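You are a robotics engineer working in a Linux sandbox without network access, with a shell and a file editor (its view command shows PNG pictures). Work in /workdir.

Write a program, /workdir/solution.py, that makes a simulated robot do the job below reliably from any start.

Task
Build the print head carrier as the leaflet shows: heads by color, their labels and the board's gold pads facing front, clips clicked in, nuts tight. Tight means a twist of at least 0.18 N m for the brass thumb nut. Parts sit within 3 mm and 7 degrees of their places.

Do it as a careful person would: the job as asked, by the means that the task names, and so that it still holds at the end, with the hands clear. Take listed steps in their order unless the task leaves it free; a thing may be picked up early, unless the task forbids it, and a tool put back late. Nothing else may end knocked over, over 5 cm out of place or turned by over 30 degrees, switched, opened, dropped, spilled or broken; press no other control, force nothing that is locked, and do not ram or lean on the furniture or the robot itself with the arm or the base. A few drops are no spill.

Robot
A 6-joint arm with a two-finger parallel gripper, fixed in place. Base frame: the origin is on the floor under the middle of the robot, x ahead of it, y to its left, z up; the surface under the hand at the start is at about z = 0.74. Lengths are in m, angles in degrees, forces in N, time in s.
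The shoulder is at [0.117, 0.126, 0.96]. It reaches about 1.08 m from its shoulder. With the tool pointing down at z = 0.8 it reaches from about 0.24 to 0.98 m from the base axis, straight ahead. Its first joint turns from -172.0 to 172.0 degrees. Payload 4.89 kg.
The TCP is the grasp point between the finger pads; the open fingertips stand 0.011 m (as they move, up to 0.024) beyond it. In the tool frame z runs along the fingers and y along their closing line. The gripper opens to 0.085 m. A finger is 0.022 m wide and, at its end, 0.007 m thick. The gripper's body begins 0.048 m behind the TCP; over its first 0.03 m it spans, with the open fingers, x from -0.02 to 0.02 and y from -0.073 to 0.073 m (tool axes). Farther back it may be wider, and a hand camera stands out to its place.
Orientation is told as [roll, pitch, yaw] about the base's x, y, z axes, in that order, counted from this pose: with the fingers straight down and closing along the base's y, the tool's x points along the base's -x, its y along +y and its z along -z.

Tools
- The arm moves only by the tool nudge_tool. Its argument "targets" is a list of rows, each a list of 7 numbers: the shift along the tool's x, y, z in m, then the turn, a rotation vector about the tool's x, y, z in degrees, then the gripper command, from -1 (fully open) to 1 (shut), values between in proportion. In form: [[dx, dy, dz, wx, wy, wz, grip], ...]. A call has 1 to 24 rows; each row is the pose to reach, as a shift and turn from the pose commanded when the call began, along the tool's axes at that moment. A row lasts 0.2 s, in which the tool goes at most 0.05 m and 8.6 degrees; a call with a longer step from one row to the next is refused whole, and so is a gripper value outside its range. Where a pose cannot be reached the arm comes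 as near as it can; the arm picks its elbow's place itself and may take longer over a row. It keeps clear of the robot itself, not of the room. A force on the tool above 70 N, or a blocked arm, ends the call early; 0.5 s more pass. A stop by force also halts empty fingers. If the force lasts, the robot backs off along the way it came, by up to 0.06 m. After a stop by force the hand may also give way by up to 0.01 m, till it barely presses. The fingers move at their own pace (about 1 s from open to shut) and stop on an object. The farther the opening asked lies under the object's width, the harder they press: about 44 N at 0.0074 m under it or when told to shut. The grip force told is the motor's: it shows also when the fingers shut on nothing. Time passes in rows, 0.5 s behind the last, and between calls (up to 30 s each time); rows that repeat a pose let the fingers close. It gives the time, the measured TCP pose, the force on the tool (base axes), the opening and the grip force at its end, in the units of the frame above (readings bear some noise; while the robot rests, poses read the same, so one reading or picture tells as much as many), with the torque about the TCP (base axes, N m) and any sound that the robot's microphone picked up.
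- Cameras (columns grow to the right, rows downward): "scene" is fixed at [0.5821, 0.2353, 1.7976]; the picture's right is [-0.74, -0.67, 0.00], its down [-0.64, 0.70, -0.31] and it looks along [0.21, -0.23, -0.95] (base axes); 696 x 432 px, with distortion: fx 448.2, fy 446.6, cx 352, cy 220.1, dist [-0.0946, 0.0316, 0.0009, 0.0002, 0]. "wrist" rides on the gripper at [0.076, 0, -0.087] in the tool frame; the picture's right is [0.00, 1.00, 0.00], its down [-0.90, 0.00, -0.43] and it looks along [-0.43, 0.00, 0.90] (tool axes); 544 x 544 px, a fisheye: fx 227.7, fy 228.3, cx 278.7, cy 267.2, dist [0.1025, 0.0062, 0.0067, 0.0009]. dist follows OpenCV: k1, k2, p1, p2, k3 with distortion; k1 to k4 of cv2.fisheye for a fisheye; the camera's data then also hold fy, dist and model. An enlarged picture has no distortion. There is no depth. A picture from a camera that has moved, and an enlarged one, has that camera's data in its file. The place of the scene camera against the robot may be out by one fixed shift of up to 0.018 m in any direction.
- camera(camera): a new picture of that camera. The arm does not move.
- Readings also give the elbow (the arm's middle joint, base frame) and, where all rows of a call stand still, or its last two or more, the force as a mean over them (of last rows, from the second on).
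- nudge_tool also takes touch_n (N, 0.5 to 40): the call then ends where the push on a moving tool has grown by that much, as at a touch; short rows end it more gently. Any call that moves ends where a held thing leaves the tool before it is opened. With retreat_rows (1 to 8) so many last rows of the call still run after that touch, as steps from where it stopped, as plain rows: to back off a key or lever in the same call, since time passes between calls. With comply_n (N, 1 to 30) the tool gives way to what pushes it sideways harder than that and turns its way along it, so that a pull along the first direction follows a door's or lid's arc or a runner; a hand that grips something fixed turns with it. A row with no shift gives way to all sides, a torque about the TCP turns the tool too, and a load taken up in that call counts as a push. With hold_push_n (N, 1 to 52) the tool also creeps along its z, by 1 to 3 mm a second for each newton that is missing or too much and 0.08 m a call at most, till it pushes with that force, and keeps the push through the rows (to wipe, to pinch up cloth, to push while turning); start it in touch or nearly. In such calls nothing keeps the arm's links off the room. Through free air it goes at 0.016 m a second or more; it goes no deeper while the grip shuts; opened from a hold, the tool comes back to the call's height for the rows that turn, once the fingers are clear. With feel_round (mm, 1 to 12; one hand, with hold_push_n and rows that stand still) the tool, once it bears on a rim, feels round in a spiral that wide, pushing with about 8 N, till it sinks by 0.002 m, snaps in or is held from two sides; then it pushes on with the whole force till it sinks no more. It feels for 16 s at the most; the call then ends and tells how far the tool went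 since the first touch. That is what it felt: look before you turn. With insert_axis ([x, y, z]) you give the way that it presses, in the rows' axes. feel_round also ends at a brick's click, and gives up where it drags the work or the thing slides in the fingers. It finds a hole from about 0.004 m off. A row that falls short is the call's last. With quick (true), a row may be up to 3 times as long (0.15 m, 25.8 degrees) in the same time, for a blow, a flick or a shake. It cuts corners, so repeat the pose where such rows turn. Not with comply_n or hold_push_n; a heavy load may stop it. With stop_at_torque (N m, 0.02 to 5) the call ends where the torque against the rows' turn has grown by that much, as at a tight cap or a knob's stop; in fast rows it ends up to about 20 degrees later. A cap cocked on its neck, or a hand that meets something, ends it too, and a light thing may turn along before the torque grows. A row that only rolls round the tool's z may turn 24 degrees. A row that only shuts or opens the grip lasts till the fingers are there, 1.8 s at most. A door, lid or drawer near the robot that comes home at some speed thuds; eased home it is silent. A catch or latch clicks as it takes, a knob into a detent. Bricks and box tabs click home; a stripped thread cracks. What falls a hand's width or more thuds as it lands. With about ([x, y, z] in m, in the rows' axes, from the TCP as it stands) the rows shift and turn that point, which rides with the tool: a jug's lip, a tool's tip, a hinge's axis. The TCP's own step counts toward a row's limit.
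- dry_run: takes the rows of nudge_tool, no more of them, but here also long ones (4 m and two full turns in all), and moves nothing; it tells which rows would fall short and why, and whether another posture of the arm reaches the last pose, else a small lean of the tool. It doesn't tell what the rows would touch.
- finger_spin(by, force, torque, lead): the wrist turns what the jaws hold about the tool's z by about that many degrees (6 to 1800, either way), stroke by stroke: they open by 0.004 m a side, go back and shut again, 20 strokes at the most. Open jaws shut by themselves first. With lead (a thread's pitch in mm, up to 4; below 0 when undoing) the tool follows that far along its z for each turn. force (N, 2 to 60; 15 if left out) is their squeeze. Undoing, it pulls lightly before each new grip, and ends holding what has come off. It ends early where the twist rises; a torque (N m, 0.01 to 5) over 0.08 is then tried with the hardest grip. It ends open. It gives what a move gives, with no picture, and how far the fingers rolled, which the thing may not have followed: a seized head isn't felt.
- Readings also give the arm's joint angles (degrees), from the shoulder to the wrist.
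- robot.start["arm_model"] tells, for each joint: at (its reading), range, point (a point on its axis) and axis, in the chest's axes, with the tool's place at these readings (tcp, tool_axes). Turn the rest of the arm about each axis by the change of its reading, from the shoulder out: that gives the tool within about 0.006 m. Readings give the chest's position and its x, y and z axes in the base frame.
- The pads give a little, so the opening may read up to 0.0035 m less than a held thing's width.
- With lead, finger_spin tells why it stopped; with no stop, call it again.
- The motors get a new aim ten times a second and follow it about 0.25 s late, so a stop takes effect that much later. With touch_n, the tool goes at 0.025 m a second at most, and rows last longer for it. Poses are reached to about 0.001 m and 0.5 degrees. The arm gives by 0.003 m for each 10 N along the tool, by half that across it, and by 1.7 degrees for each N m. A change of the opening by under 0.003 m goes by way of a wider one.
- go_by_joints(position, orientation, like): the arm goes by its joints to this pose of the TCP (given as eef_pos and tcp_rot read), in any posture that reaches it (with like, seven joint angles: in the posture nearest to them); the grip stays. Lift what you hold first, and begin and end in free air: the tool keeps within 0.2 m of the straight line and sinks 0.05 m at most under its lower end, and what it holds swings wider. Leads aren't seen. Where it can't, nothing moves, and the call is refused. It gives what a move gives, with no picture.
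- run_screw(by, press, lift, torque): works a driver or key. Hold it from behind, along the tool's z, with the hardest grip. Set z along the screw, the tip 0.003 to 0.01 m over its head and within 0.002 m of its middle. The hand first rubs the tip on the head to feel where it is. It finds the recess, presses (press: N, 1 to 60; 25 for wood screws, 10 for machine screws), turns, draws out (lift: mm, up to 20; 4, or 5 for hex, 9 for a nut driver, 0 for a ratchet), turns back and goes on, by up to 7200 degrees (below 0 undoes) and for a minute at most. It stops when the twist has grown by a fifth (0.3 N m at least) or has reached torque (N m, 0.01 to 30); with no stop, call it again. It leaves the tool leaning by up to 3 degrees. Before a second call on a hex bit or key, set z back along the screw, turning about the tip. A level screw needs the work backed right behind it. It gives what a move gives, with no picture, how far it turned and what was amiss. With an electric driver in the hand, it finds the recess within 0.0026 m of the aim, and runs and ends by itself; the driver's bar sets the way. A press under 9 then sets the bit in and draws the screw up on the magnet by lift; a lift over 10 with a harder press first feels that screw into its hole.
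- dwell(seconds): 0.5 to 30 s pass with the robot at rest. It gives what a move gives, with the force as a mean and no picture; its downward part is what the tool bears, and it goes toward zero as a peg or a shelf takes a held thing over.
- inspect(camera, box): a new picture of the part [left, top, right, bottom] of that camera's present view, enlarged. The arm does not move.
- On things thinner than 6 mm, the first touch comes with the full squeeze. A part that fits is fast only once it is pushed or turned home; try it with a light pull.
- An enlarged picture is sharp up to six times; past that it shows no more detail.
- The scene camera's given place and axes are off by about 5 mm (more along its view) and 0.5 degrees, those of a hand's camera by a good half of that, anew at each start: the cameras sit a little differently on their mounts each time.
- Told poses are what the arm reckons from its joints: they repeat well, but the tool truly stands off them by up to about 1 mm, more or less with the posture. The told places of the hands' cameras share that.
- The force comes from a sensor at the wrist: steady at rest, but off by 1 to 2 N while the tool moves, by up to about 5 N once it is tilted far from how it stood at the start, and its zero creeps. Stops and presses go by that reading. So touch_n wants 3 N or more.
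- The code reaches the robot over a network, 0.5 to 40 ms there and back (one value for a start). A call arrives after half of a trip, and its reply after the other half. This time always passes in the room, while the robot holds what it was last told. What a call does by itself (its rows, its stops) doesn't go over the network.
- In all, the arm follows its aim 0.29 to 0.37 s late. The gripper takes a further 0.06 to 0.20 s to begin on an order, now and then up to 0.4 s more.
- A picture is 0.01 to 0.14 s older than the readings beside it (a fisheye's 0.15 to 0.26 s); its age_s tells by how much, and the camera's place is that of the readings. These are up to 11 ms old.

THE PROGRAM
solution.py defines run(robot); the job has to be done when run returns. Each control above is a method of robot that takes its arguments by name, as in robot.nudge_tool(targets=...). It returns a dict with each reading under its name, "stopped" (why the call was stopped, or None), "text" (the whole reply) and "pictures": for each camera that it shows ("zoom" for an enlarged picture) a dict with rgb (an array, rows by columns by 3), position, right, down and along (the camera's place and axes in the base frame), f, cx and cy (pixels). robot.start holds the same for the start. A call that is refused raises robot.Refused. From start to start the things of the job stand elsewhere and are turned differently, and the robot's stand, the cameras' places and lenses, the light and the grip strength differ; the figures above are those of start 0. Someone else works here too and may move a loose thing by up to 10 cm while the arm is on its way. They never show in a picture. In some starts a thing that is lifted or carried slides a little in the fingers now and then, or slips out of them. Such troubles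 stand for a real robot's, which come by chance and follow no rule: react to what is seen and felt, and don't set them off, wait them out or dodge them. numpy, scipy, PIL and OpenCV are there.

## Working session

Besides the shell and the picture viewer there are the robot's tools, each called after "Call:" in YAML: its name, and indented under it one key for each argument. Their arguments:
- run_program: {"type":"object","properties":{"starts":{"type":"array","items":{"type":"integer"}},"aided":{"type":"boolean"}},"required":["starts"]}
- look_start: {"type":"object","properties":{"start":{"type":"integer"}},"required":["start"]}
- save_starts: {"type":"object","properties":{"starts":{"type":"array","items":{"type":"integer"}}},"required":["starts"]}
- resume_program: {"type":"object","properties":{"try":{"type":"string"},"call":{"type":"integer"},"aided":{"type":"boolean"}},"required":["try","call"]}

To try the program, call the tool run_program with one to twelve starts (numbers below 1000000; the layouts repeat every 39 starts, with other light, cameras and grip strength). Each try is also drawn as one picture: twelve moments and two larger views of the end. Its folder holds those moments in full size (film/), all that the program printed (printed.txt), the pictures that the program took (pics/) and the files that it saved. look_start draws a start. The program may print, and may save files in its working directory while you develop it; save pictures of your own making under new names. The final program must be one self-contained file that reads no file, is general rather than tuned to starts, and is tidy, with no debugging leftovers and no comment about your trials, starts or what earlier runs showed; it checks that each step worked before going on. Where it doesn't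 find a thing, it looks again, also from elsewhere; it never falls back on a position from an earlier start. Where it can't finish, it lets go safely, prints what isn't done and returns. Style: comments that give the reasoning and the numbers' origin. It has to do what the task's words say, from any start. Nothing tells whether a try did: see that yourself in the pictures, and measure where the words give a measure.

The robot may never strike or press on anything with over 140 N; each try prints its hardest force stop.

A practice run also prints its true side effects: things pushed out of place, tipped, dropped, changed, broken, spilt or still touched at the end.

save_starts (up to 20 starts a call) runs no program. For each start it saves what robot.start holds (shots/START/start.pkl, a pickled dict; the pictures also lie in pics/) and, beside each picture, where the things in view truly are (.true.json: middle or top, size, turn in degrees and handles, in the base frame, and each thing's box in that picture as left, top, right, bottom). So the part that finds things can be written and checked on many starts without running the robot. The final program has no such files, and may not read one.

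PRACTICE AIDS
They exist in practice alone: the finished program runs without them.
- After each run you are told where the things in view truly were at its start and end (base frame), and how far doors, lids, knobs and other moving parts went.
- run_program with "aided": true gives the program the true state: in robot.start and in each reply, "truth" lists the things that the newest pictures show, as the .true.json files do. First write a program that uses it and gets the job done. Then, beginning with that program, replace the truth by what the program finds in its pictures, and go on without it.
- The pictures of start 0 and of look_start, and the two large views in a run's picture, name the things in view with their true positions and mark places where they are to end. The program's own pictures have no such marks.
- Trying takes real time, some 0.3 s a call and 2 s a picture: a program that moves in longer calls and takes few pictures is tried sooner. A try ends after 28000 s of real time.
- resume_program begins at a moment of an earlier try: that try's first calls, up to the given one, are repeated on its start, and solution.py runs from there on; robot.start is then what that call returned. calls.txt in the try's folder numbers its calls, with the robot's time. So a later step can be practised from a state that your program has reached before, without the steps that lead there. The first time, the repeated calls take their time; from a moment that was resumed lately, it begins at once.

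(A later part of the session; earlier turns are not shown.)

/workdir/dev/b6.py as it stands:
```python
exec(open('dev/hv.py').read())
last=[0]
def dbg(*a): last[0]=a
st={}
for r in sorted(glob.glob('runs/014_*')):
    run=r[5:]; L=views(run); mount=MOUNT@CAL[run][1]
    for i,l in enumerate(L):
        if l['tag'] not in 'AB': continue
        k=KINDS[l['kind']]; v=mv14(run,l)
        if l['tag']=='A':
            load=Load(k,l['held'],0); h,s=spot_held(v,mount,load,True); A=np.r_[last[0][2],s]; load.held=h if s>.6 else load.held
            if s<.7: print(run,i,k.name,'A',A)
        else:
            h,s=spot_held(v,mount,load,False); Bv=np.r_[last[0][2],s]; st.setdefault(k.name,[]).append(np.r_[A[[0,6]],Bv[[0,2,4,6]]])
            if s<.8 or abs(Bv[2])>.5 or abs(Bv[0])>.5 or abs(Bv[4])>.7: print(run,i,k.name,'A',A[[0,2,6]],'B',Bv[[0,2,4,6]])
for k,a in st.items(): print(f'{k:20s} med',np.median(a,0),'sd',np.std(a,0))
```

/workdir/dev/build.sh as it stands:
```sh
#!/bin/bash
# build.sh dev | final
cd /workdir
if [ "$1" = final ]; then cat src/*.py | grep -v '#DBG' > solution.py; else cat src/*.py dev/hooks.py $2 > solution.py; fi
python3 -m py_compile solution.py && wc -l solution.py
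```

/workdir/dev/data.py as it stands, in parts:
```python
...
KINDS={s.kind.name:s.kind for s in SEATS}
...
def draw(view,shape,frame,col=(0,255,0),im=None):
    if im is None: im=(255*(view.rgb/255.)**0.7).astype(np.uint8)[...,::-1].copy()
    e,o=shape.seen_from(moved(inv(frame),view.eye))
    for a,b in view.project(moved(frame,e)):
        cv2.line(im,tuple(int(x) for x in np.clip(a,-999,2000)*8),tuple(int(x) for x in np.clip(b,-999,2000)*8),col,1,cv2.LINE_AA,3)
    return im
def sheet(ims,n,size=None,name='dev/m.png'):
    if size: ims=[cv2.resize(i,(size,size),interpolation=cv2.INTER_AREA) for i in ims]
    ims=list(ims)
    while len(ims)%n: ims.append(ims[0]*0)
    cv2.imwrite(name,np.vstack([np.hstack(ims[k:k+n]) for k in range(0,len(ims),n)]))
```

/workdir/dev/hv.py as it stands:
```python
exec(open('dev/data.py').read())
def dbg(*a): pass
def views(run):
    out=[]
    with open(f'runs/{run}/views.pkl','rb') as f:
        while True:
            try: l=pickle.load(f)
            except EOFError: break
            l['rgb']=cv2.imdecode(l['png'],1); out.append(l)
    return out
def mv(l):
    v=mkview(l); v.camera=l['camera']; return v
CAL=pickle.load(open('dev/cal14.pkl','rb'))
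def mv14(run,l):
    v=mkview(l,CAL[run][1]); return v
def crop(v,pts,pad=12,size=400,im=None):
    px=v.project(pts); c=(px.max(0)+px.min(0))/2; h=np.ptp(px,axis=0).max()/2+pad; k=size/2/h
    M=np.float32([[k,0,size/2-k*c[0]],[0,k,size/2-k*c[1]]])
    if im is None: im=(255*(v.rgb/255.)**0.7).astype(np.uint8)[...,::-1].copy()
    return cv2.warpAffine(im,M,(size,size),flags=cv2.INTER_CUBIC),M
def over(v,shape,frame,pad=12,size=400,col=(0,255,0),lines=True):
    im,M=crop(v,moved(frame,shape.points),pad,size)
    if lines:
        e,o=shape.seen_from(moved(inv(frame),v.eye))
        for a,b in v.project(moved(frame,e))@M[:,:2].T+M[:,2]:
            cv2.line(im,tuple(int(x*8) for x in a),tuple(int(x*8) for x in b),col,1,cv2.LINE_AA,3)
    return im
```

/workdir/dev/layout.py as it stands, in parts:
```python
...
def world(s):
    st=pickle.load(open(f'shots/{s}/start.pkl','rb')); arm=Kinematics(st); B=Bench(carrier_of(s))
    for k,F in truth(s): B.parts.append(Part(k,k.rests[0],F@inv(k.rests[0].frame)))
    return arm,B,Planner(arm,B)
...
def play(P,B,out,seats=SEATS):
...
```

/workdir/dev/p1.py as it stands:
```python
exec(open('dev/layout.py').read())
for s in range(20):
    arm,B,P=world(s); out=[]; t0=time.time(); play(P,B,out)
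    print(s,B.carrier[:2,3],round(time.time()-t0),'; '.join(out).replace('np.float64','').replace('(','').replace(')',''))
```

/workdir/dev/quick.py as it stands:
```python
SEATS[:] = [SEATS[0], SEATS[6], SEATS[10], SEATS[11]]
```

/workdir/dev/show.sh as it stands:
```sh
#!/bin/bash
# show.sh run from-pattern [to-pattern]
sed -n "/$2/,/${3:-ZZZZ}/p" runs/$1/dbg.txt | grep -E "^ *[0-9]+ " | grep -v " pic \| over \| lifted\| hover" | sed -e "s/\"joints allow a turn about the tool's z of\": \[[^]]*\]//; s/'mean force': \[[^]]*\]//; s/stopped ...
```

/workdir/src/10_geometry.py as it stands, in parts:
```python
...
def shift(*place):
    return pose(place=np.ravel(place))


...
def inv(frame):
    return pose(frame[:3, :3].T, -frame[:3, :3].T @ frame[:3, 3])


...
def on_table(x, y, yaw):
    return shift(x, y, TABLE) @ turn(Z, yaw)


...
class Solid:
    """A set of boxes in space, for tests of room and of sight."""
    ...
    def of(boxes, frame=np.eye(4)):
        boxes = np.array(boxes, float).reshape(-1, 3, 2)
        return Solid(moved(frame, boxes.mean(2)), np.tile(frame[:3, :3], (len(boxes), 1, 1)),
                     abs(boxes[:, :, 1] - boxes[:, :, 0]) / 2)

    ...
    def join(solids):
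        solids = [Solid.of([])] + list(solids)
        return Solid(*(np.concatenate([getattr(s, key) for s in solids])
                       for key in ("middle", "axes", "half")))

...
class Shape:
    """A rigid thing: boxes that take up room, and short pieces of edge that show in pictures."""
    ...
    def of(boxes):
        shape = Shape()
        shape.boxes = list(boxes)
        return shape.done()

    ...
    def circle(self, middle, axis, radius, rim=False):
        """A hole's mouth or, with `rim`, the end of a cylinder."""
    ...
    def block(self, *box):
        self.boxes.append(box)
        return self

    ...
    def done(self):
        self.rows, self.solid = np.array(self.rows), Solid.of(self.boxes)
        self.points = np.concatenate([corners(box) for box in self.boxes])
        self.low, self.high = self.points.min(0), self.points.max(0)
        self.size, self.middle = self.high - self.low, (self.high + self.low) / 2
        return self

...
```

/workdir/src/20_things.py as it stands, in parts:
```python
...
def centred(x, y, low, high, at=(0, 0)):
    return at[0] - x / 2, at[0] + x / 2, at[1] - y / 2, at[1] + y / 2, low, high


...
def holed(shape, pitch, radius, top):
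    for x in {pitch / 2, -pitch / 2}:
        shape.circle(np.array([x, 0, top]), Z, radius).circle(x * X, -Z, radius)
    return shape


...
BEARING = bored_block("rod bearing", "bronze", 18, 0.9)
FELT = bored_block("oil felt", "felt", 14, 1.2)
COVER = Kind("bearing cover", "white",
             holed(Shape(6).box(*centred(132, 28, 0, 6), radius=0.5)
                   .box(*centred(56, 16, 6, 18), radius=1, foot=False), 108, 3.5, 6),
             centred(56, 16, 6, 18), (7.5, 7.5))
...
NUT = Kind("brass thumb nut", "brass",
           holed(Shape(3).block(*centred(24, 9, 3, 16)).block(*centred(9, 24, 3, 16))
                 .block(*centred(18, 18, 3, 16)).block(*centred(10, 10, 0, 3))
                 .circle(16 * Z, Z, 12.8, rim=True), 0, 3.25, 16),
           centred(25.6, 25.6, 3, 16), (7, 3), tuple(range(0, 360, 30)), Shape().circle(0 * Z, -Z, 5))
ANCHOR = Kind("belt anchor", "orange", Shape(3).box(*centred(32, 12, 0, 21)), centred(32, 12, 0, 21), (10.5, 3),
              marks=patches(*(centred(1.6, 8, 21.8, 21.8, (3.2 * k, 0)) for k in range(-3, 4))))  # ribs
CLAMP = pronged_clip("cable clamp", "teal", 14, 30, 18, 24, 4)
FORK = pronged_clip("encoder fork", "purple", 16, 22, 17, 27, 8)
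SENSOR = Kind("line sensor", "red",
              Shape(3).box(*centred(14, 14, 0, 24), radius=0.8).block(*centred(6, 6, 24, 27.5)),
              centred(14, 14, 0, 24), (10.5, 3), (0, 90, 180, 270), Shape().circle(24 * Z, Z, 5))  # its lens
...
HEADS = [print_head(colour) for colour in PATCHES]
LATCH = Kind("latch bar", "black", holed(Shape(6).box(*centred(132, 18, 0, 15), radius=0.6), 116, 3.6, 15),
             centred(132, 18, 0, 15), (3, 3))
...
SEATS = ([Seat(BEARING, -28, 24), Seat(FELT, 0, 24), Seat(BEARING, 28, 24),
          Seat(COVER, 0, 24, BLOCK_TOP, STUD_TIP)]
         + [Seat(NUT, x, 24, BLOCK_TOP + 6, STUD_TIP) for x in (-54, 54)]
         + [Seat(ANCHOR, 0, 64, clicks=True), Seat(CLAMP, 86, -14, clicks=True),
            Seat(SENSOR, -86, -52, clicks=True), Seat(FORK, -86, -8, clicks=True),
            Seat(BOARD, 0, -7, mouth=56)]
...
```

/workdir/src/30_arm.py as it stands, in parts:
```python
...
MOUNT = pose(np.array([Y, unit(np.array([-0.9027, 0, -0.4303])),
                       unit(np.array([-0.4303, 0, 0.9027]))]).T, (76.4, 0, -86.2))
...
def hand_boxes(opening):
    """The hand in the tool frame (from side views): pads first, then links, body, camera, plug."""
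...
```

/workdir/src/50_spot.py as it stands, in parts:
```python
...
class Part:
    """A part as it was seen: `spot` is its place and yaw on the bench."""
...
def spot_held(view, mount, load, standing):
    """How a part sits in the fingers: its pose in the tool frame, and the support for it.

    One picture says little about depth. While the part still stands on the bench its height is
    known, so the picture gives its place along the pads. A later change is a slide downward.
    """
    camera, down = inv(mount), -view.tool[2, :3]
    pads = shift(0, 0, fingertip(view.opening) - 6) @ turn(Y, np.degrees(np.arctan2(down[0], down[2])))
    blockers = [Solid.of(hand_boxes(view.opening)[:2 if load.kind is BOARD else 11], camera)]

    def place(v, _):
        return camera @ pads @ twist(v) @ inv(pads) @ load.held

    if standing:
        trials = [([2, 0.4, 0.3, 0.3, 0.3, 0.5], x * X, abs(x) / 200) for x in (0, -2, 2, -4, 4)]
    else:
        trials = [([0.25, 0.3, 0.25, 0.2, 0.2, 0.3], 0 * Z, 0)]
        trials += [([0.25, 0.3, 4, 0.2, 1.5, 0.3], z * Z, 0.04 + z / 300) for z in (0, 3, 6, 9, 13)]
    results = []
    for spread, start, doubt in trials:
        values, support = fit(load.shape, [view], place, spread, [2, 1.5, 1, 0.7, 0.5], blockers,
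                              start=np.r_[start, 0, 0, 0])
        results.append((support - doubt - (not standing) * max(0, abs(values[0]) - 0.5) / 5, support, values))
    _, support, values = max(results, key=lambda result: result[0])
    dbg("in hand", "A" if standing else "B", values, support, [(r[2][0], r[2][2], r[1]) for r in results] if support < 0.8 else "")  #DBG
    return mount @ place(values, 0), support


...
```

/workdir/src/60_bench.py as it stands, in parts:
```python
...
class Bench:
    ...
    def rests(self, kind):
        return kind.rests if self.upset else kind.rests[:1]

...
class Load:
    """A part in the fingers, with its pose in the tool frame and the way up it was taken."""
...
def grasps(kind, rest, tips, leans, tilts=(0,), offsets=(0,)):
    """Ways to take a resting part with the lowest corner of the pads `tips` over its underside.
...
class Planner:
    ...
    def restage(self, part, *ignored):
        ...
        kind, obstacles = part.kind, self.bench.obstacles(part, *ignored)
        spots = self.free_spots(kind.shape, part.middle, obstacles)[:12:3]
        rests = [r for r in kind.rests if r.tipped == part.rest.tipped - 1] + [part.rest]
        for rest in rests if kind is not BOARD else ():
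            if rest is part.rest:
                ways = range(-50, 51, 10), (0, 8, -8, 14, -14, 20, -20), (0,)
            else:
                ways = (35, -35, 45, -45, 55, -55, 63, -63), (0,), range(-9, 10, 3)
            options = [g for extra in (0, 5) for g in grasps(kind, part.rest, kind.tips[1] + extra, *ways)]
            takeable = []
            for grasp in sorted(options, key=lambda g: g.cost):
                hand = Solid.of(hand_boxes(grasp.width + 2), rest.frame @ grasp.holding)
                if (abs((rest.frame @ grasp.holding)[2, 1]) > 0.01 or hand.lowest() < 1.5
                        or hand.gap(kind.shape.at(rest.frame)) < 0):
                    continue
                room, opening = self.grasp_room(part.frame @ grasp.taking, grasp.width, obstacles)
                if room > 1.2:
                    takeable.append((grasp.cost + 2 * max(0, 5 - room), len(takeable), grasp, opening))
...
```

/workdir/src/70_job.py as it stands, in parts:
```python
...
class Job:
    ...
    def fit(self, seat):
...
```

```bash
cd /workdir; cat > dev/p2.py <<'E'
exec(open('dev/layout.py').read())
for k in [BEARING,FELT,COVER,NUT,ANCHOR,CLAMP,SENSOR,FORK,HEADS[0],LATCH]:
  for i,rest in enumerate(k.rests[1:]):
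    for yaw,xy in ((20,(650,200)),(110,(930,330))):
        arm,B,P=world(1); B.parts=[Part(k,rest,on_table(*xy,yaw))]; seat=[s for s in SEATS if s.kind is k][0]; out=[]; t0=time.time()
        play(P,B,out,[seat]); print(k.name,i+1,xy,round(time.time()-t0,1),'; '.join(out).replace('np.float64','').replace('(','').replace(')',''))
E
python3 dev/p2.py
```

```text
rod bearing 1 (650, 200) 0.3 bearing>-35.0, 0.0 t10 55.0, -0.0 c12
rod bearing 1 (930, 330) 0.5 bearing>-10.0, 0.0 t11 -10.0, 0.0 c6; bearing>-35.0, 0.0 t10 55.0, -0.0 c12
rod bearing 2 (650, 200) 0.2 bearing>-35.0, -0.0 t10 55.0, -0.0 c10
rod bearing 2 (930, 330) 0.5 bearing>-10.0, 0.0 t11 -10.0, 0.0 c7; bearing>-35.0, 0.0 t10 55.0, -0.0 c10
rod bearing 3 (650, 200) 0.5 bearing>-35.0, 0.0 t21 55.0, -0.0 c12; bearing>-35.0, 0.0 t10 55.0, -0.0 c12
rod bearing 3 (930, 330) 1.0 bearing>-10.0, 0.0 t22 -10.0, 0.0 c6; bearing>-35.0, 0.0 t21 55.0, -0.0 c12; bearing>0.0, 0.0 t11 0.0, 0.0 c1; bearing>-35.0, 0.0 t10 55.0, -0.0 c12
oil felt 1 (650, 200) 0.2 felt>-35.0, 0.0 t10 55.0, -0.0 c12
oil felt 1 (930, 330) 0.5 felt>-10.0, 0.0 t11 -10.0, 0.0 c6; felt>-35.0, 0.0 t10 55.0, -0.0 c12
oil felt 2 (650, 200) 0.1 felt>-35.0, -0.0 t10 55.0, -0.0 c11
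oil felt 2 (930, 330) 0.4 felt>-10.0, 0.0 t11 -10.0, 0.0 c7; felt>-35.0, 0.0 t10 55.0, -0.0 c11
oil felt 3 (650, 200) 0.4 felt>-35.0, 0.0 t21 55.0, -0.0 c12; felt>-35.0, 0.0 t10 55.0, -0.0 c12
oil felt 3 (930, 330) 1.0 felt>-10.0, 0.0 t22 -10.0, 0.0 c6; felt>-35.0, 0.0 t21 55.0, -0.0 c12; felt>0.0, 0.0 t11 0.0, 0.0 c2; felt>-35.0, 0.0 t10 55.0, -0.0 c12
bearing cover 1 (650, 200) 0.1 cover>-35.0, 0.0 t10 55.0, -0.0 c18
bearing cover 1 (930, 330) 0.3 bearing cover blocked by None; FAIL
bearing cover 2 (650, 200) 0.1 bearing cover blocked by None; FAIL
bearing cover 2 (930, 330) 0.1 bearing cover blocked by None; FAIL
brass thumb nut 1 (650, 200) 0.5 nut>-35.0, 0.0 t10 55.0, -0.0 c13
brass thumb nut 1 (930, 330) 0.7 nut>-10.0, 0.0 t11 -10.0, 0.0 c7; nut>-35.0, 0.0 t10 55.0, -0.0 c13
brass thumb nut 2 (650, 200) 0.6 nut>-35.0, 0.0 t21 55.0, -0.0 c11; nut>-35.0, 0.0 t10 55.0, -0.0 c13
brass thumb nut 2 (930, 330) 1.2 nut>10.0, 0.0 t22 10.0, 0.0 c4; nut>-35.0, 0.0 t21 55.0, -0.0 c11; nut>0.0, 0.0 t11 0.0, 0.0 c4; nut>-35.0, 0.0 t10 55.0, -0.0 c13
belt anchor 1 (650, 200) 0.1 anchor>-35.0, 0.0 t10 55.0, -0.0 c17
belt anchor 1 (930, 330) 0.4 anchor>-10.0, 0.0 t11 -10.0, 0.0 c8; anchor>-35.0, 0.0 t10 55.0, -0.0 c17
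belt anchor 2 (650, 200) 0.2 anchor>-35.0, -0.0 t10 55.0, -0.0 c8
belt anchor 2 (930, 330) 0.5 anchor>-10.0, 0.0 t11 -10.0, 0.0 c6; anchor>-35.0, 0.0 t10 55.0, -0.0 c9
belt anchor 3 (650, 200) 0.2 anchor>-35.0, 0.0 t21 55.0, -0.0 c18; anchor>-35.0, 0.0 t10 55.0, -0.0 c17
belt anchor 3 (930, 330) 0.8 anchor>-10.0, 0.0 t22 -10.0, 0.0 c7; anchor>-35.0, 0.0 t21 55.0, -0.0 c18; anchor>0.0, 0.0 t11 0.0, 0.0 c2; anchor>-35.0, 0.0 t10 55.0, -0.0 c17
cable clamp 1 (650, 200) 0.2 clamp>-35.0, 0.0 t10 55.0, -0.0 c11
cable clamp 1 (930, 330) 0.5 clamp>-10.0, 0.0 t11 -10.0, 0.0 c6; clamp>-35.0, 0.0 t10 55.0, -0.0 c11
cable clamp 2 (650, 200) 0.2 clamp>-35.0, -0.0 t10 55.0, -0.0 c11
cable clamp 2 (930, 330) 0.4 clamp>-10.0, 0.0 t11 -10.0, 0.0 c7; clamp>45.0, 0.0 t10 -45.0, 0.0 c13
cable clamp 3 (650, 200) 0.4 clamp>-35.0, 0.0 t21 55.0, -0.0 c11; clamp>-35.0, 0.0 t10 55.0, -0.0 c11
cable clamp 3 (930, 330) 1.0 clamp>-10.0, 0.0 t22 -10.0, 0.0 c6; clamp>-35.0, 0.0 t21 55.0, -0.0 c11; clamp>0.0, 0.0 t11 0.0, 0.0 c1; clamp>-35.0, 0.0 t10 55.0, -0.0 c11
line sensor 1 (650, 200) 0.2 sensor>-35.0, 0.0 t10 55.0, -0.0 c14
line sensor 1 (930, 330) 0.5 sensor>-10.0, 0.0 t11 -10.0, 0.0 c7; sensor>-35.0, 0.0 t10 55.0, -0.0 c14
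line sensor 2 (650, 200) 0.4 sensor>-35.0, 0.0 t21 55.0, -0.0 c13; sensor>-35.0, 0.0 t10 55.0, -0.0 c14
line sensor 2 (930, 330) 0.9 sensor>-10.0, 0.0 t22 -10.0, 0.0 c6; sensor>-35.0, 0.0 t21 55.0, -0.0 c13; sensor>0.0, 0.0 t11 0.0, 0.0 c5; sensor>-35.0, 0.0 t10 55.0, -0.0 c14
encoder fork 1 (650, 200) 0.2 fork>-35.0, 0.0 t10 55.0, -0.0 c11
encoder fork 1 (930, 330) 0.5 fork>-10.0, 0.0 t11 -10.0, 0.0 c6; fork>-35.0, 0.0 t10 55.0, -0.0 c11
encoder fork 2 (650, 200) 0.3 fork>-35.0, -0.0 t10 55.0, -0.0 c9
encoder fork 2 (930, 330) 0.5 fork>-10.0, 0.0 t11 -10.0, 0.0 c7; fork>-35.0, 0.0 t10 55.0, -0.0 c9
encoder fork 3 (650, 200) 0.4 fork>-35.0, 0.0 t21 55.0, -0.0 c11; fork>-35.0, 0.0 t10 55.0, -0.0 c11
encoder fork 3 (930, 330) 1.0 fork>-10.0, 0.0 t22 -10.0, 0.0 c6; fork>-35.0, 0.0 t21 55.0, -0.0 c11; fork>0.0, 0.0 t11 0.0, 0.0 c1; fork>-35.0, 0.0 t10 55.0, -0.0 c11
black print head 1 (650, 200) 0.2 head>-35.0, 0.0 t10 55.0, -0.0 c12
black print head 1 (930, 330) 0.4 head>-10.0, 0.0 t11 -10.0, 0.0 c6; head>-35.0, 0.0 t10 55.0, -0.0 c12
black print head 2 (650, 200) 0.2 head>35.0, 0.0 t10 -55.0, 0.0 c12
black print head 2 (930, 330) 0.2 head>-35.0, 0.0 t10 55.0, -0.0 c12
black print head 3 (650, 200) 0.1 black print head blocked by None; FAIL
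black print head 3 (930, 330) 0.1 black print head blocked by None; FAIL
black print head 4 (650, 200) 0.1 black print head blocked by None; FAIL
black print head 4 (930, 330) 0.1 black print head blocked by None; FAIL
black print head 5 (650, 200) 0.4 head>-35.0, 0.0 t21 55.0, -0.0 c11; head>-35.0, 0.0 t10 55.0, -0.0 c12
black print head 5 (930, 330) 1.5 head>-35.0, 0.0 t21 55.0, -0.0 c11; head>0.0, 0.0 t11 0.0, 0.0 c4; head>0.0, 0.0 t11 0.0, 0.0 c4; head>0.0, 0.0 t11 0.0, 0.0 c4; head>0.0, 0.0 t11 0.0, 0.0 c4; head>0.0, 0.0 t11 0.0, 0.0 c4; LOOP
latch bar 1 (650, 200) 1.4 bar>0.0, 0.0 t11 0.0, 0.0 c1; bar>0.0, 0.0 t11 0.0, 0.0 c1; bar>0.0, 0.0 t11 0.0, 0.0 c1; bar>0.0, 0.0 t11 0.0, 0.0 c1; bar>0.0, 0.0 t11 0.0, 0.0 c1; bar>0.0, 0.0 t11 0.0, 0.0 c1; LOOP
latch bar 1 (930, 330) 1.5 bar>0.0, -8.0 t11 0.0, 0.0 c10; bar>0.0, 0.0 t11 0.0, 0.0 c1; bar>0.0, 0.0 t11 0.0, 0.0 c1; bar>0.0, 0.0 t11 0.0, 0.0 c1; bar>0.0, 0.0 t11 0.0, 0.0 c1; bar>0.0, 0.0 t11 0.0, 0.0 c1; LOOP
```

```bash
cd /workdir; python3 - <<'E'
p='src/60_bench.py'; s=open(p).read()
s=s.replace('''            options = [g for extra in (0, 5) for g in grasps(kind, part.rest, kind.tips[1] + extra, *ways)]
''','''            lowest = 3 if part.rest.tipped == 1 else kind.tips[1]
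            options = [g for extra in (0, 5) for g in grasps(kind, part.rest, lowest + extra, *ways)]
''')
open(p,'w').write(s)
E
python3 dev/p2.py | grep head; dev/build.sh dev dev/quick.py
```

```text
black print head 1 (650, 200) 0.2 head>-35.0, 0.0 t10 55.0, -0.0 c11
black print head 1 (930, 330) 0.5 head>-10.0, 0.0 t11 -10.0, 0.0 c6; head>-35.0, 0.0 t10 55.0, -0.0 c11
black print head 2 (650, 200) 0.4 head>35.0, 0.0 t10 -55.0, 0.0 c11
black print head 2 (930, 330) 0.3 head>-35.0, 0.0 t10 55.0, -0.0 c11
black print head 3 (650, 200) 0.2 head>35.0, 0.0 t10 -55.0, 0.0 c8
black print head 3 (930, 330) 0.5 head>0.0, -8.0 t11 0.0, 0.0 c10; head>35.0, 0.0 t10 -55.0, 0.0 c8
black print head 4 (650, 200) 0.2 head>-35.0, 0.0 t10 55.0, 0.0 c8
black print head 4 (930, 330) 0.5 head>0.0, -8.0 t11 0.0, 0.0 c10; head>-35.0, 0.0 t10 55.0, 0.0 c8
black print head 5 (650, 200) 0.4 head>-35.0, 0.0 t21 55.0, -0.0 c11; head>-35.0, 0.0 t10 55.0, -0.0 c11
black print head 5 (930, 330) 1.6 head>-35.0, 0.0 t21 55.0, -0.0 c11; head>0.0, 0.0 t11 0.0, 0.0 c4; head>0.0, 0.0 t11 0.0, 0.0 c4; head>0.0, 0.0 t11 0.0, 0.0 c4; head>0.0, 0.0 t11 0.0, 0.0 c4; head>0.0, 0.0 t11 0.0, 0.0 c4; LOOP
1691 solution.py
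```

Call:
run_program:
  starts: [8]
  aided: true

```text
start 8: the program ran to its end; ended at 232 s after 128 calls; force stops 0; side effects: none; picture: runs/015_start8/film.png
truly, at the start (base frame, m): rod bearing middle [0.682, 0.354, 0.75], turned 178.0 degrees; rod bearing middle [0.86, 0.447, 0.75], turned 149.0 degrees; oil felt middle [0.678, 0.173, 0.75], turned 130.0 degrees; bearing cover middle [0.852, 0.33, 0.749], turned -167.0 degrees; contact board middle [0.955, 0.426, 0.769], turned -72.0 degrees; brass thumb nut middle [0.813, 0.565, 0.748], turned 64.0 degrees; brass thumb nut middle [0.788, 0.405, 0.748], turned -102.0 degrees; encoder fork middle [0.607, 0.127, 0.753], turned 95.0 degrees; line sensor middle [0.801, -0.223, 0.754], turned 176.0 degrees; cable clamp middle [0.862, -0.083, 0.752], turned 177.0 degrees; belt anchor middle [0.973, 0.074, 0.751], turned 124.0 degrees; black print head middle [0.737, -0.005, 0.772], turned -80.0 degrees; cyan print head middle [0.808, -0.077, 0.772], turned -88.0 degrees; magenta print head middle [0.792, -0.138, 0.772], turned -127.0 degrees; yellow print head middle [0.728, -0.136, 0.772], turned -127.0 degrees; latch bar middle [0.63, -0.016, 0.747], turned -28.0 degrees
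truly, at the end (base frame, m): rod bearing middle [0.833, 0.193, 0.774], turned -90.0 degrees; rod bearing middle [0.86, 0.447, 0.75], turned 149.0 degrees; oil felt middle [0.678, 0.173, 0.75], turned 130.0 degrees; bearing cover middle [0.852, 0.33, 0.749], turned -167.0 degrees; contact board middle [0.802, 0.165, 0.787], turned -90.0 degrees; brass thumb nut middle [0.813, 0.565, 0.748], turned 64.0 degrees; brass thumb nut middle [0.788, 0.405, 0.748], turned -102.0 degrees; encoder fork middle [0.607, 0.127, 0.753], turned 95.0 degrees; line sensor middle [0.801, -0.223, 0.754], turned 176.0 degrees; cable clamp middle [0.862, -0.083, 0.752], turned 177.0 degrees; belt anchor middle [0.873, 0.165, 0.775], turned 90.0 degrees; black print head middle [0.775, 0.201, 0.796], turned -90.0 degrees; cyan print head middle [0.808, -0.077, 0.772], turned -88.0 degrees; magenta print head middle [0.792, -0.138, 0.772], turned -127.0 degrees; yellow print head middle [0.728, -0.136, 0.772], turned -127.0 degrees; latch bar middle [0.63, -0.016, 0.747], turned -28.0 degrees
```

```bash
cd /workdir; dev/show.sh 015_start8 "calibrate" | grep -v bias
```

```text
  25 calibrate [ 2.83 -0.88 0.01 -2.14 1.48 -5.07 -0.06 -0.14 -0.03] 0.92 [[-0.17 0.29 -0.04 -0.15 0.05 0.03]
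  25 carrier [808.99 164.71] -90.00
  56 survey missing []
  56 ===== rod bearing 43.80
  62 examine rod bearing [[0.93 0 [ -0.91 -0.04 0. 179.68 0. ]]]
  62 oriented [[0 0.93 0.60] [0 0.58 0.18]]
  62 direct 2.22 34.00
  69 gripped 20.00 19.80 32.10 [-0.28 -0.07 0.14 0. 0. 0.17]
  70 in hand A [-0.91 -0.05 0.09 0.03 0.01 -0.07] 1.00 
  79 in hand B [-0.07 0.07 -0.01 -0.01 -0.01 0.03] 1.00 
  86 seat [-0.28 0.1 -0.2 ] 0.74 
  90 down 0 0 off [0.01 0.54 0.03] F [ 0.4 -0.2 0.7] [0.07 0.06 0.04] 19.80 TOUCH16 
  95 ===== belt anchor 86.70
  98 examine belt anchor [[0.88 0 [-0.5 0.13 -0.5 -0.93 0. ]]]
  98 oriented [[0 0.88 0.38]]
  98 direct 1.82 26.00
 105 gripped 12.00 12.20 31.80 [-0.45 -0.34 0.55 0. 0. -0.24]
 106 in hand A [ 0.31 -0.07 -0.08 -0.02 -0.03 -0.01] 1.00 
 115 in hand B [ 0.01 0.05 -0.05 -0. -0.01 0.02] 1.00 
 123 seat [-0.05 0.06 0.43] 0.44 
 127 down 0 0 off [-0.14 -0.1 -0.2 ] F [0.9 0.2 0.7] [0.01 0.08 0.03] 12.20 TOUCH15 snap
 129 pushed off [-0.14 -0.1 -0.2 ] F [-1.5 0.2 9.8] [-0.05 0.23 0.03] 12.20 None snap
 133 ===== contact board 126.00
 137 examine contact board [[0.81 0 [ 0.43 -0.37 0. -179.83 0. ]]]
 137 oriented [[0 0.81 -0.03] [0 0.81 0.60]]
 137 direct 19.82 16.00
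 145 gripped 2.00 2.60 26.10 [ 0.02 -0.07 -1.99 -0.1 0.08 0.26]
 146 in hand A [-1.13 0.3 -0.08 -0.19 -0.07 0.4 ] 0.70 [[-0.04 -0.01 0.62] [-0.04 -0.01 0.64] [2.76 0.03 0.58] [-1.13 -0.08 0.70] [2.84 0.04 0.65]]
 158 in hand B [-0.05 -0.21 -0.03 0.08 -0.01 -0.36] 0.74 [[-0.05 -0.03 0.74] [0.00 -0.71 0.74] [0.08 3.11 0.74] [0.08 3.11 0.74] [0.08 3.11 0.74] [0.00 -0.71 0.74]]
 164 seat [-0.09 0.01 0.16] 0.94 
 168 down 0 0 off [ 0.9 0.54 27.93] F [-0.6 0.4 0.8] [-0.13 -0.10 0.03] 2.60 TOUCH12 
 171 down 0 -1.3 off [ 1.04 -0.75 27.42] F [ 1. 0.3 -0.1] [-0.09 0.09 0.01] 2.60 TOUCH8 
 174 down 0 1.3 off [ 0.25 1.82 28.24] F [-0.1 -0.3 -0.6] [0.03 -0.03 0.01] 2.60 TOUCH7 
 178 down 1.5 0 off [ 2.3 0.14 27.93] F [ 0.9 0.6 -0.1] [-0.08 0.12 0.04] 2.60 TOUCH8 
 185 down -1.5 0 off [-1.15 -0.38 -1.96] F [-0.5 -0.3 3.5] [0.08 0.14 0.00] 2.60 None 
 190 ===== black print head 182.70
 192 examine black print head [[0.90 0 [ -0.21 -0.61 0. -179.49 0. ]]]
 192 oriented [[0 0.90 -0.09] [0 0.90 0.56]]
 192 direct 1.14 58.00
 199 gripped 44.00 44.20 31.50 [ 0.18 -0.39 -0.63 0.2 0.2 -0.09]
 200 in hand A [-0.62 0.03 0.34 -0.11 -0.2 0.07] 1.00 
 214 in hand B [-0.07 0. 0.14 -0.03 -0.04 -0.02] 1.00 
 221 seat [-0.15 0.06 0.15] 0.83 
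 230 down 0 0 off [-0.03 0.08 -0.81] F [ 2. -0.1 10.4] [-0.02 -0.10 0.02] 44.20 None snap
 232 pushed off [-0.03 0.76 -0.91] F [ 1.6 0.4 13.6] [-0.08 0.01 0.00] 44.20 None snap
```

```bash
cd /workdir; cat > dev/c1.py <<'E'
exec(open('dev/hv.py').read())
ims=[]
for run in sys.argv[2:]:
  for l in views(run):
    if l.get('kind')==sys.argv[1] and l['tag'] in('A','B','seat'):
        v=mv(l); ims.append(draw(v,KINDS[l['kind']].shape,v.camera@inv(l['mount'])@l['held']))
        ims[-1]=cv2.resize(ims[-1],(480,480))
sheet(ims,3)
E
python3 dev/c1.py "contact board" 015_start8 014_start0
```

```text
(no output)
```

View /workdir/dev/m.png

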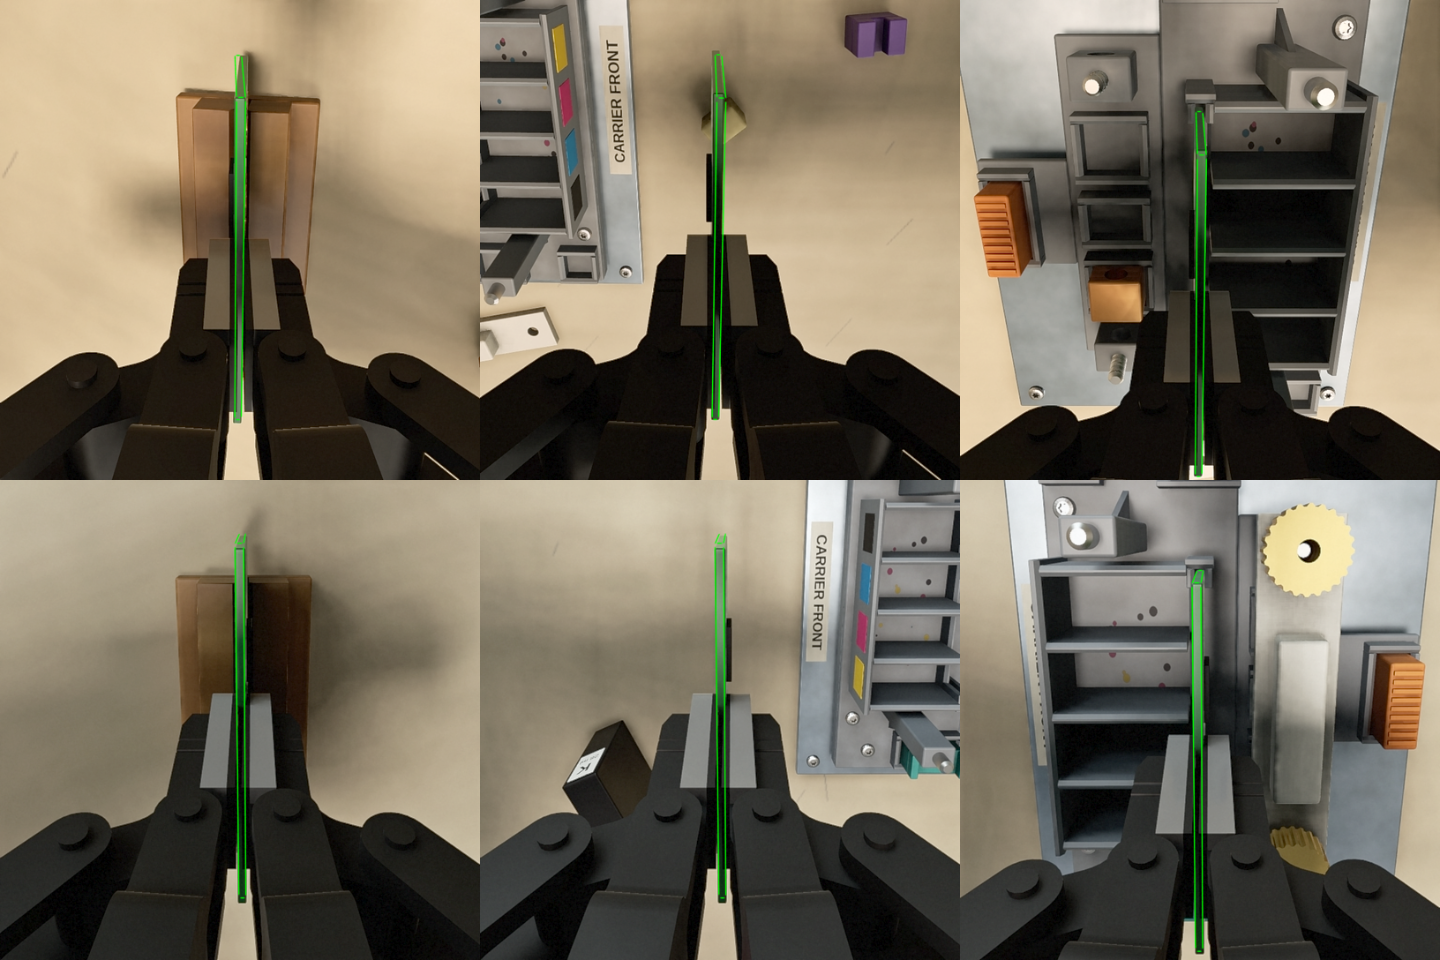

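```bash
cd /workdir; python3 - <<'E'
p='src/50_spot.py'; s=open(p).read()
a=s.index("    if standing:\n        trials"); b=s.index('    dbg("in hand"')
s=s[:a]+'''    # Each trial: how far it may go along the pads, downward and in pitch; its start; its doubt.
    if standing:
        trials = [((2, 0.3, 0.3), x, 0, abs(x) / 200) for x in (0, -2, 2, -4, 4)]
    else:
        trials = ([((0.25, 0.25, 0.2), 0, 0, 0)]
                  + [((0.25, 4, 1.5), 0, z, 0.04 + z / 300) for z in (0, 3, 6, 9, 13)]
                  + [((3, 3, 1.5), x, z, 0.12) for x in (0, -3, 3) for z in (0, 4)])
    results = []
    for (along, downward, pitch), x, z, doubt in trials:
        values, support = fit(load.shape, [view], place, [along, 0.35, downward, 0.3, pitch, 0.4],
                              [2, 1.5, 1, 0.7, 0.5], blockers, start=np.array([x, 0, z, 0, 0, 0]))
        results.append((support - doubt - max(0, abs(values[0]) - 2 * along) / 5, support, values))
    _, support, values = max(results, key=lambda result: result[0])
'''+s[b:]
s=s.replace(''', [(r[2][0], r[2][2], r[1]) for r in results] if support < 0.8 else "")  #DBG''',''')  #DBG''')
open(p,'w').write(s)
E
python3 dev/b6.py | grep -v "thumb nut A"; cat > dev/c2.py <<'E'
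exec(open('dev/hv.py').read())
def dbg(*a): print(*a)
for l in views(sys.argv[1]):
    if l.get('kind')==sys.argv[2] and l['tag'] in 'AB':
        k=KINDS[l['kind']]; spot_held(mv(l),l['mount'],Load(k,k.rests[0],l['held'],0),l['tag']=='A')
E
python3 dev/c2.py 015_start8 "contact board"; sed -i 's/load=Load(k,l/load=Load(k,k.rests[0],l/' dev/b6.py; python3 dev/b6.py | grep -v "thumb nut A"
```

```text
in hand A [-1.15  0.3  -0.08 -0.19 -0.07  0.38] 0.7351931493661604
in hand B [ 1.25 -0.22 -1.44  0.12  0.33 -0.5 ] 1.0
014_start0 53 belt anchor A [0.1  0.44 0.03 0.01 0.01 0.03 0.5 ]
014_start0 54 belt anchor A [0.1  0.03 0.5 ] B [-1.17 -1.2   1.15  1.  ]
014_start10 36 bearing cover A [-0.95  0.35  0.97] B [ 0.59 -0.01 -0.04  1.  ]
014_start10 111 latch bar A [-1.76  0.06  0.73] B [-1.56  0.26  0.21  0.81]
014_start12 49 bearing cover A [-0.46  0.32  0.83] B [ 0.61  0.01 -0.07  1.  ]
014_start12 73 cable clamp A [-1.25  0.14  1.  ] B [-0.11  2.13  0.28  1.  ]
014_start12 97 black print head A [-0.47  0.41  1.  ] B [-0.21  4.12 -0.    1.  ]
014_start2 36 bearing cover A [-1.04  0.54  0.96] B [ 0.57 -0.02  0.03  0.96]
014_start3 71 line sensor A [-0.68  0.09  0.   -0.03 -0.05  0.05  0.47]
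014_start4 43 rod bearing A [-1.06 -0.05  1.  ] B [ 0.61  0.54 -0.02  1.  ]
014_start4 233 cable clamp A [-1.08  0.13  1.  ] B [-0.03  3.55 -0.08  1.  ]
014_start4 281 latch bar A [-0.39 -0.04  0.97] B [-0.03  0.7  -3.14  1.  ]
014_start6 43 rod bearing A [-0.7  -0.07  0.99] B [-0.01  2.85  0.24  1.  ]
014_start6 164 latch bar A [-1.34  0.23  0.85] B [ 1.17 -0.19  0.1   1.  ]
014_start9 33 rod bearing A [0.06 0.01 1.  ] B [-0.04  2.47  0.47  1.  ]
014_start9 39 bearing cover A [-0.91  0.31  0.91] B [ 0.7  -0.08 -0.07  1.  ]
014_start9 57 belt anchor A [-0.7  -0.14  0.97] B [0.07 1.62 1.44 0.96]
rod bearing          med [-0.51  1.   -0.02  0.02 -0.01  1.  ] sd [0.32 0.01 0.14 0.8  0.12 0.  ]
oil felt             med [-0.26  0.97 -0.04  0.06 -0.02  1.  ] sd [0.46 0.03 0.03 0.06 0.15 0.02]
bearing cover        med [-0.36  0.93  0.06  0.    0.03  0.99] sd [0.42 0.05 0.36 0.06 0.06 0.02]
brass thumb nut      med [-0.48  0.88 -0.03  0.04 -0.02  1.  ] sd [0.4  0.12 0.46 0.88 0.36 0.02]
belt anchor          med [-0.7   1.    0.03 -0.1   0.03  1.  ] sd [0.6  0.16 0.41 0.69 0.53 0.01]
cable clamp          med [-0.69  1.   -0.03  0.06 -0.02  1.  ] sd [0.36 0.01 0.05 1.17 0.1  0.  ]
line sensor          med [ 0.03  1.   -0.03  0.02 -0.02  1.  ] sd [0.64 0.   0.05 0.05 0.01 0.  ]
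encoder fork         med [-0.62  1.   -0.03  0.01  0.02  1.  ] sd [0.35 0.01 0.03 0.03 0.03 0.  ]
contact board        med [-0.24  1.   -0.    0.    0.01  1.  ] sd [0.6  0.03 0.04 0.03 0.02 0.02]
black print head     med [-0.72  1.   -0.04  0.07  0.01  1.  ] sd [0.31 0.   0.07 1.22 0.04 0.  ]
cyan print head      med [ 0.05  1.   -0.08  0.08  0.05  1.  ] sd [0.38 0.   0.05 0.04 0.04 0.  ]
magenta print head   med [ 0.1   1.   -0.08  0.1   0.08  1.  ] sd [0.59 0.   0.05 0.06 0.05 0.  ]
yellow print head    med [ 0.01  1.   -0.05  0.01  0.12  1.  ] sd [0.53 0.   0.06 0.05 0.07 0.  ]
latch bar            med [-0.49  0.99 -0.02  0.05  0.02  1.  ] sd [0.5  0.08 0.62 0.22 0.96 0.06]Traceback (most recent call last):
  File "/workdir/dev/b6.py", line 11, in <module>
    load=Load(k,l['held'],0); h,s=spot_held(v,mount,load,True); A=np.r_[last[0][2],s]; load.held=h if s>.6 else load.held
TypeError: Load.__init__() missing 1 required positional argument: 'width'
```

```bash
cd /workdir; cat > dev/c3.py <<'E'
exec(open('dev/hv.py').read())
D=[];ims=[]
for r in sorted(glob.glob('runs/014_*')):
    run=r[5:]; mount=MOUNT@CAL[run][1]
    for l in views(run):
        if l.get('kind')=='brass thumb nut' and l['tag']=='B': D.append((mv14(run,l),mount,l['held']))
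for R in (12.4,12.6,12.8,13.0):
  for hole in (3.0,3.25,3.5):
    S=holed(Shape(3).block(*centred(18,18,3,16)).circle(16*Z,Z,R,rim=True),0,hole,16).done(); o=[]
    for v,m,h in D:
        bl=[Solid.of(hand_boxes(v.opening)[:11],inv(m))]
        val,s=fit(S,[v],lambda x,_:inv(m)@shift(x[:3])@h,[2,.4,3],[2,1.5,1,.7,.5],bl); o.append(np.r_[val,s])
        if R==12.8 and hole==3.25 and len(ims)<6: ims.append(over(v,S,v.camera@inv(m)@shift(val)@h,size=450))
    print(R,hole,np.median(o,0),np.std(o,0))
sheet(ims,3)
E
python3 dev/c3.py
```

```text
12.4 3.0 [-0.36 -0.04 -0.28  1.  ] [0.56 0.11 0.55 0.04]
12.4 3.25 [-1.08 -0.01  0.33  1.  ] [0.65 0.1  0.79 0.03]
12.4 3.5 [-1.2  -0.01  0.42  1.  ] [0.67 0.1  0.83 0.03]
12.6 3.0 [-0.6  -0.05  0.46  1.  ] [0.77 0.1  0.92 0.09]
12.6 3.25 [-0.91 -0.05  0.6   1.  ] [0.88 0.13 1.   0.07]
12.6 3.5 [-0.96 -0.05  0.68  1.  ] [0.83 0.14 0.94 0.04]
12.8 3.0 [-0.98  0.04  1.18  1.  ] [0.99 0.16 1.25 0.08]
12.8 3.25 [-0.89  0.01  1.02  1.  ] [1.08 0.1  1.34 0.08]
12.8 3.5 [-0.91  0.01  1.21  1.  ] [1.03 0.14 1.27 0.08]
13.0 3.0 [-0.63  0.    0.26  1.  ] [0.93 0.1  1.04 0.04]
13.0 3.25 [-0.7  -0.01  0.25  1.  ] [0.92 0.09 1.03 0.06]
13.0 3.5 [-0.78  0.    0.43  1.  ] [0.99 0.09 1.1  0.04]
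```

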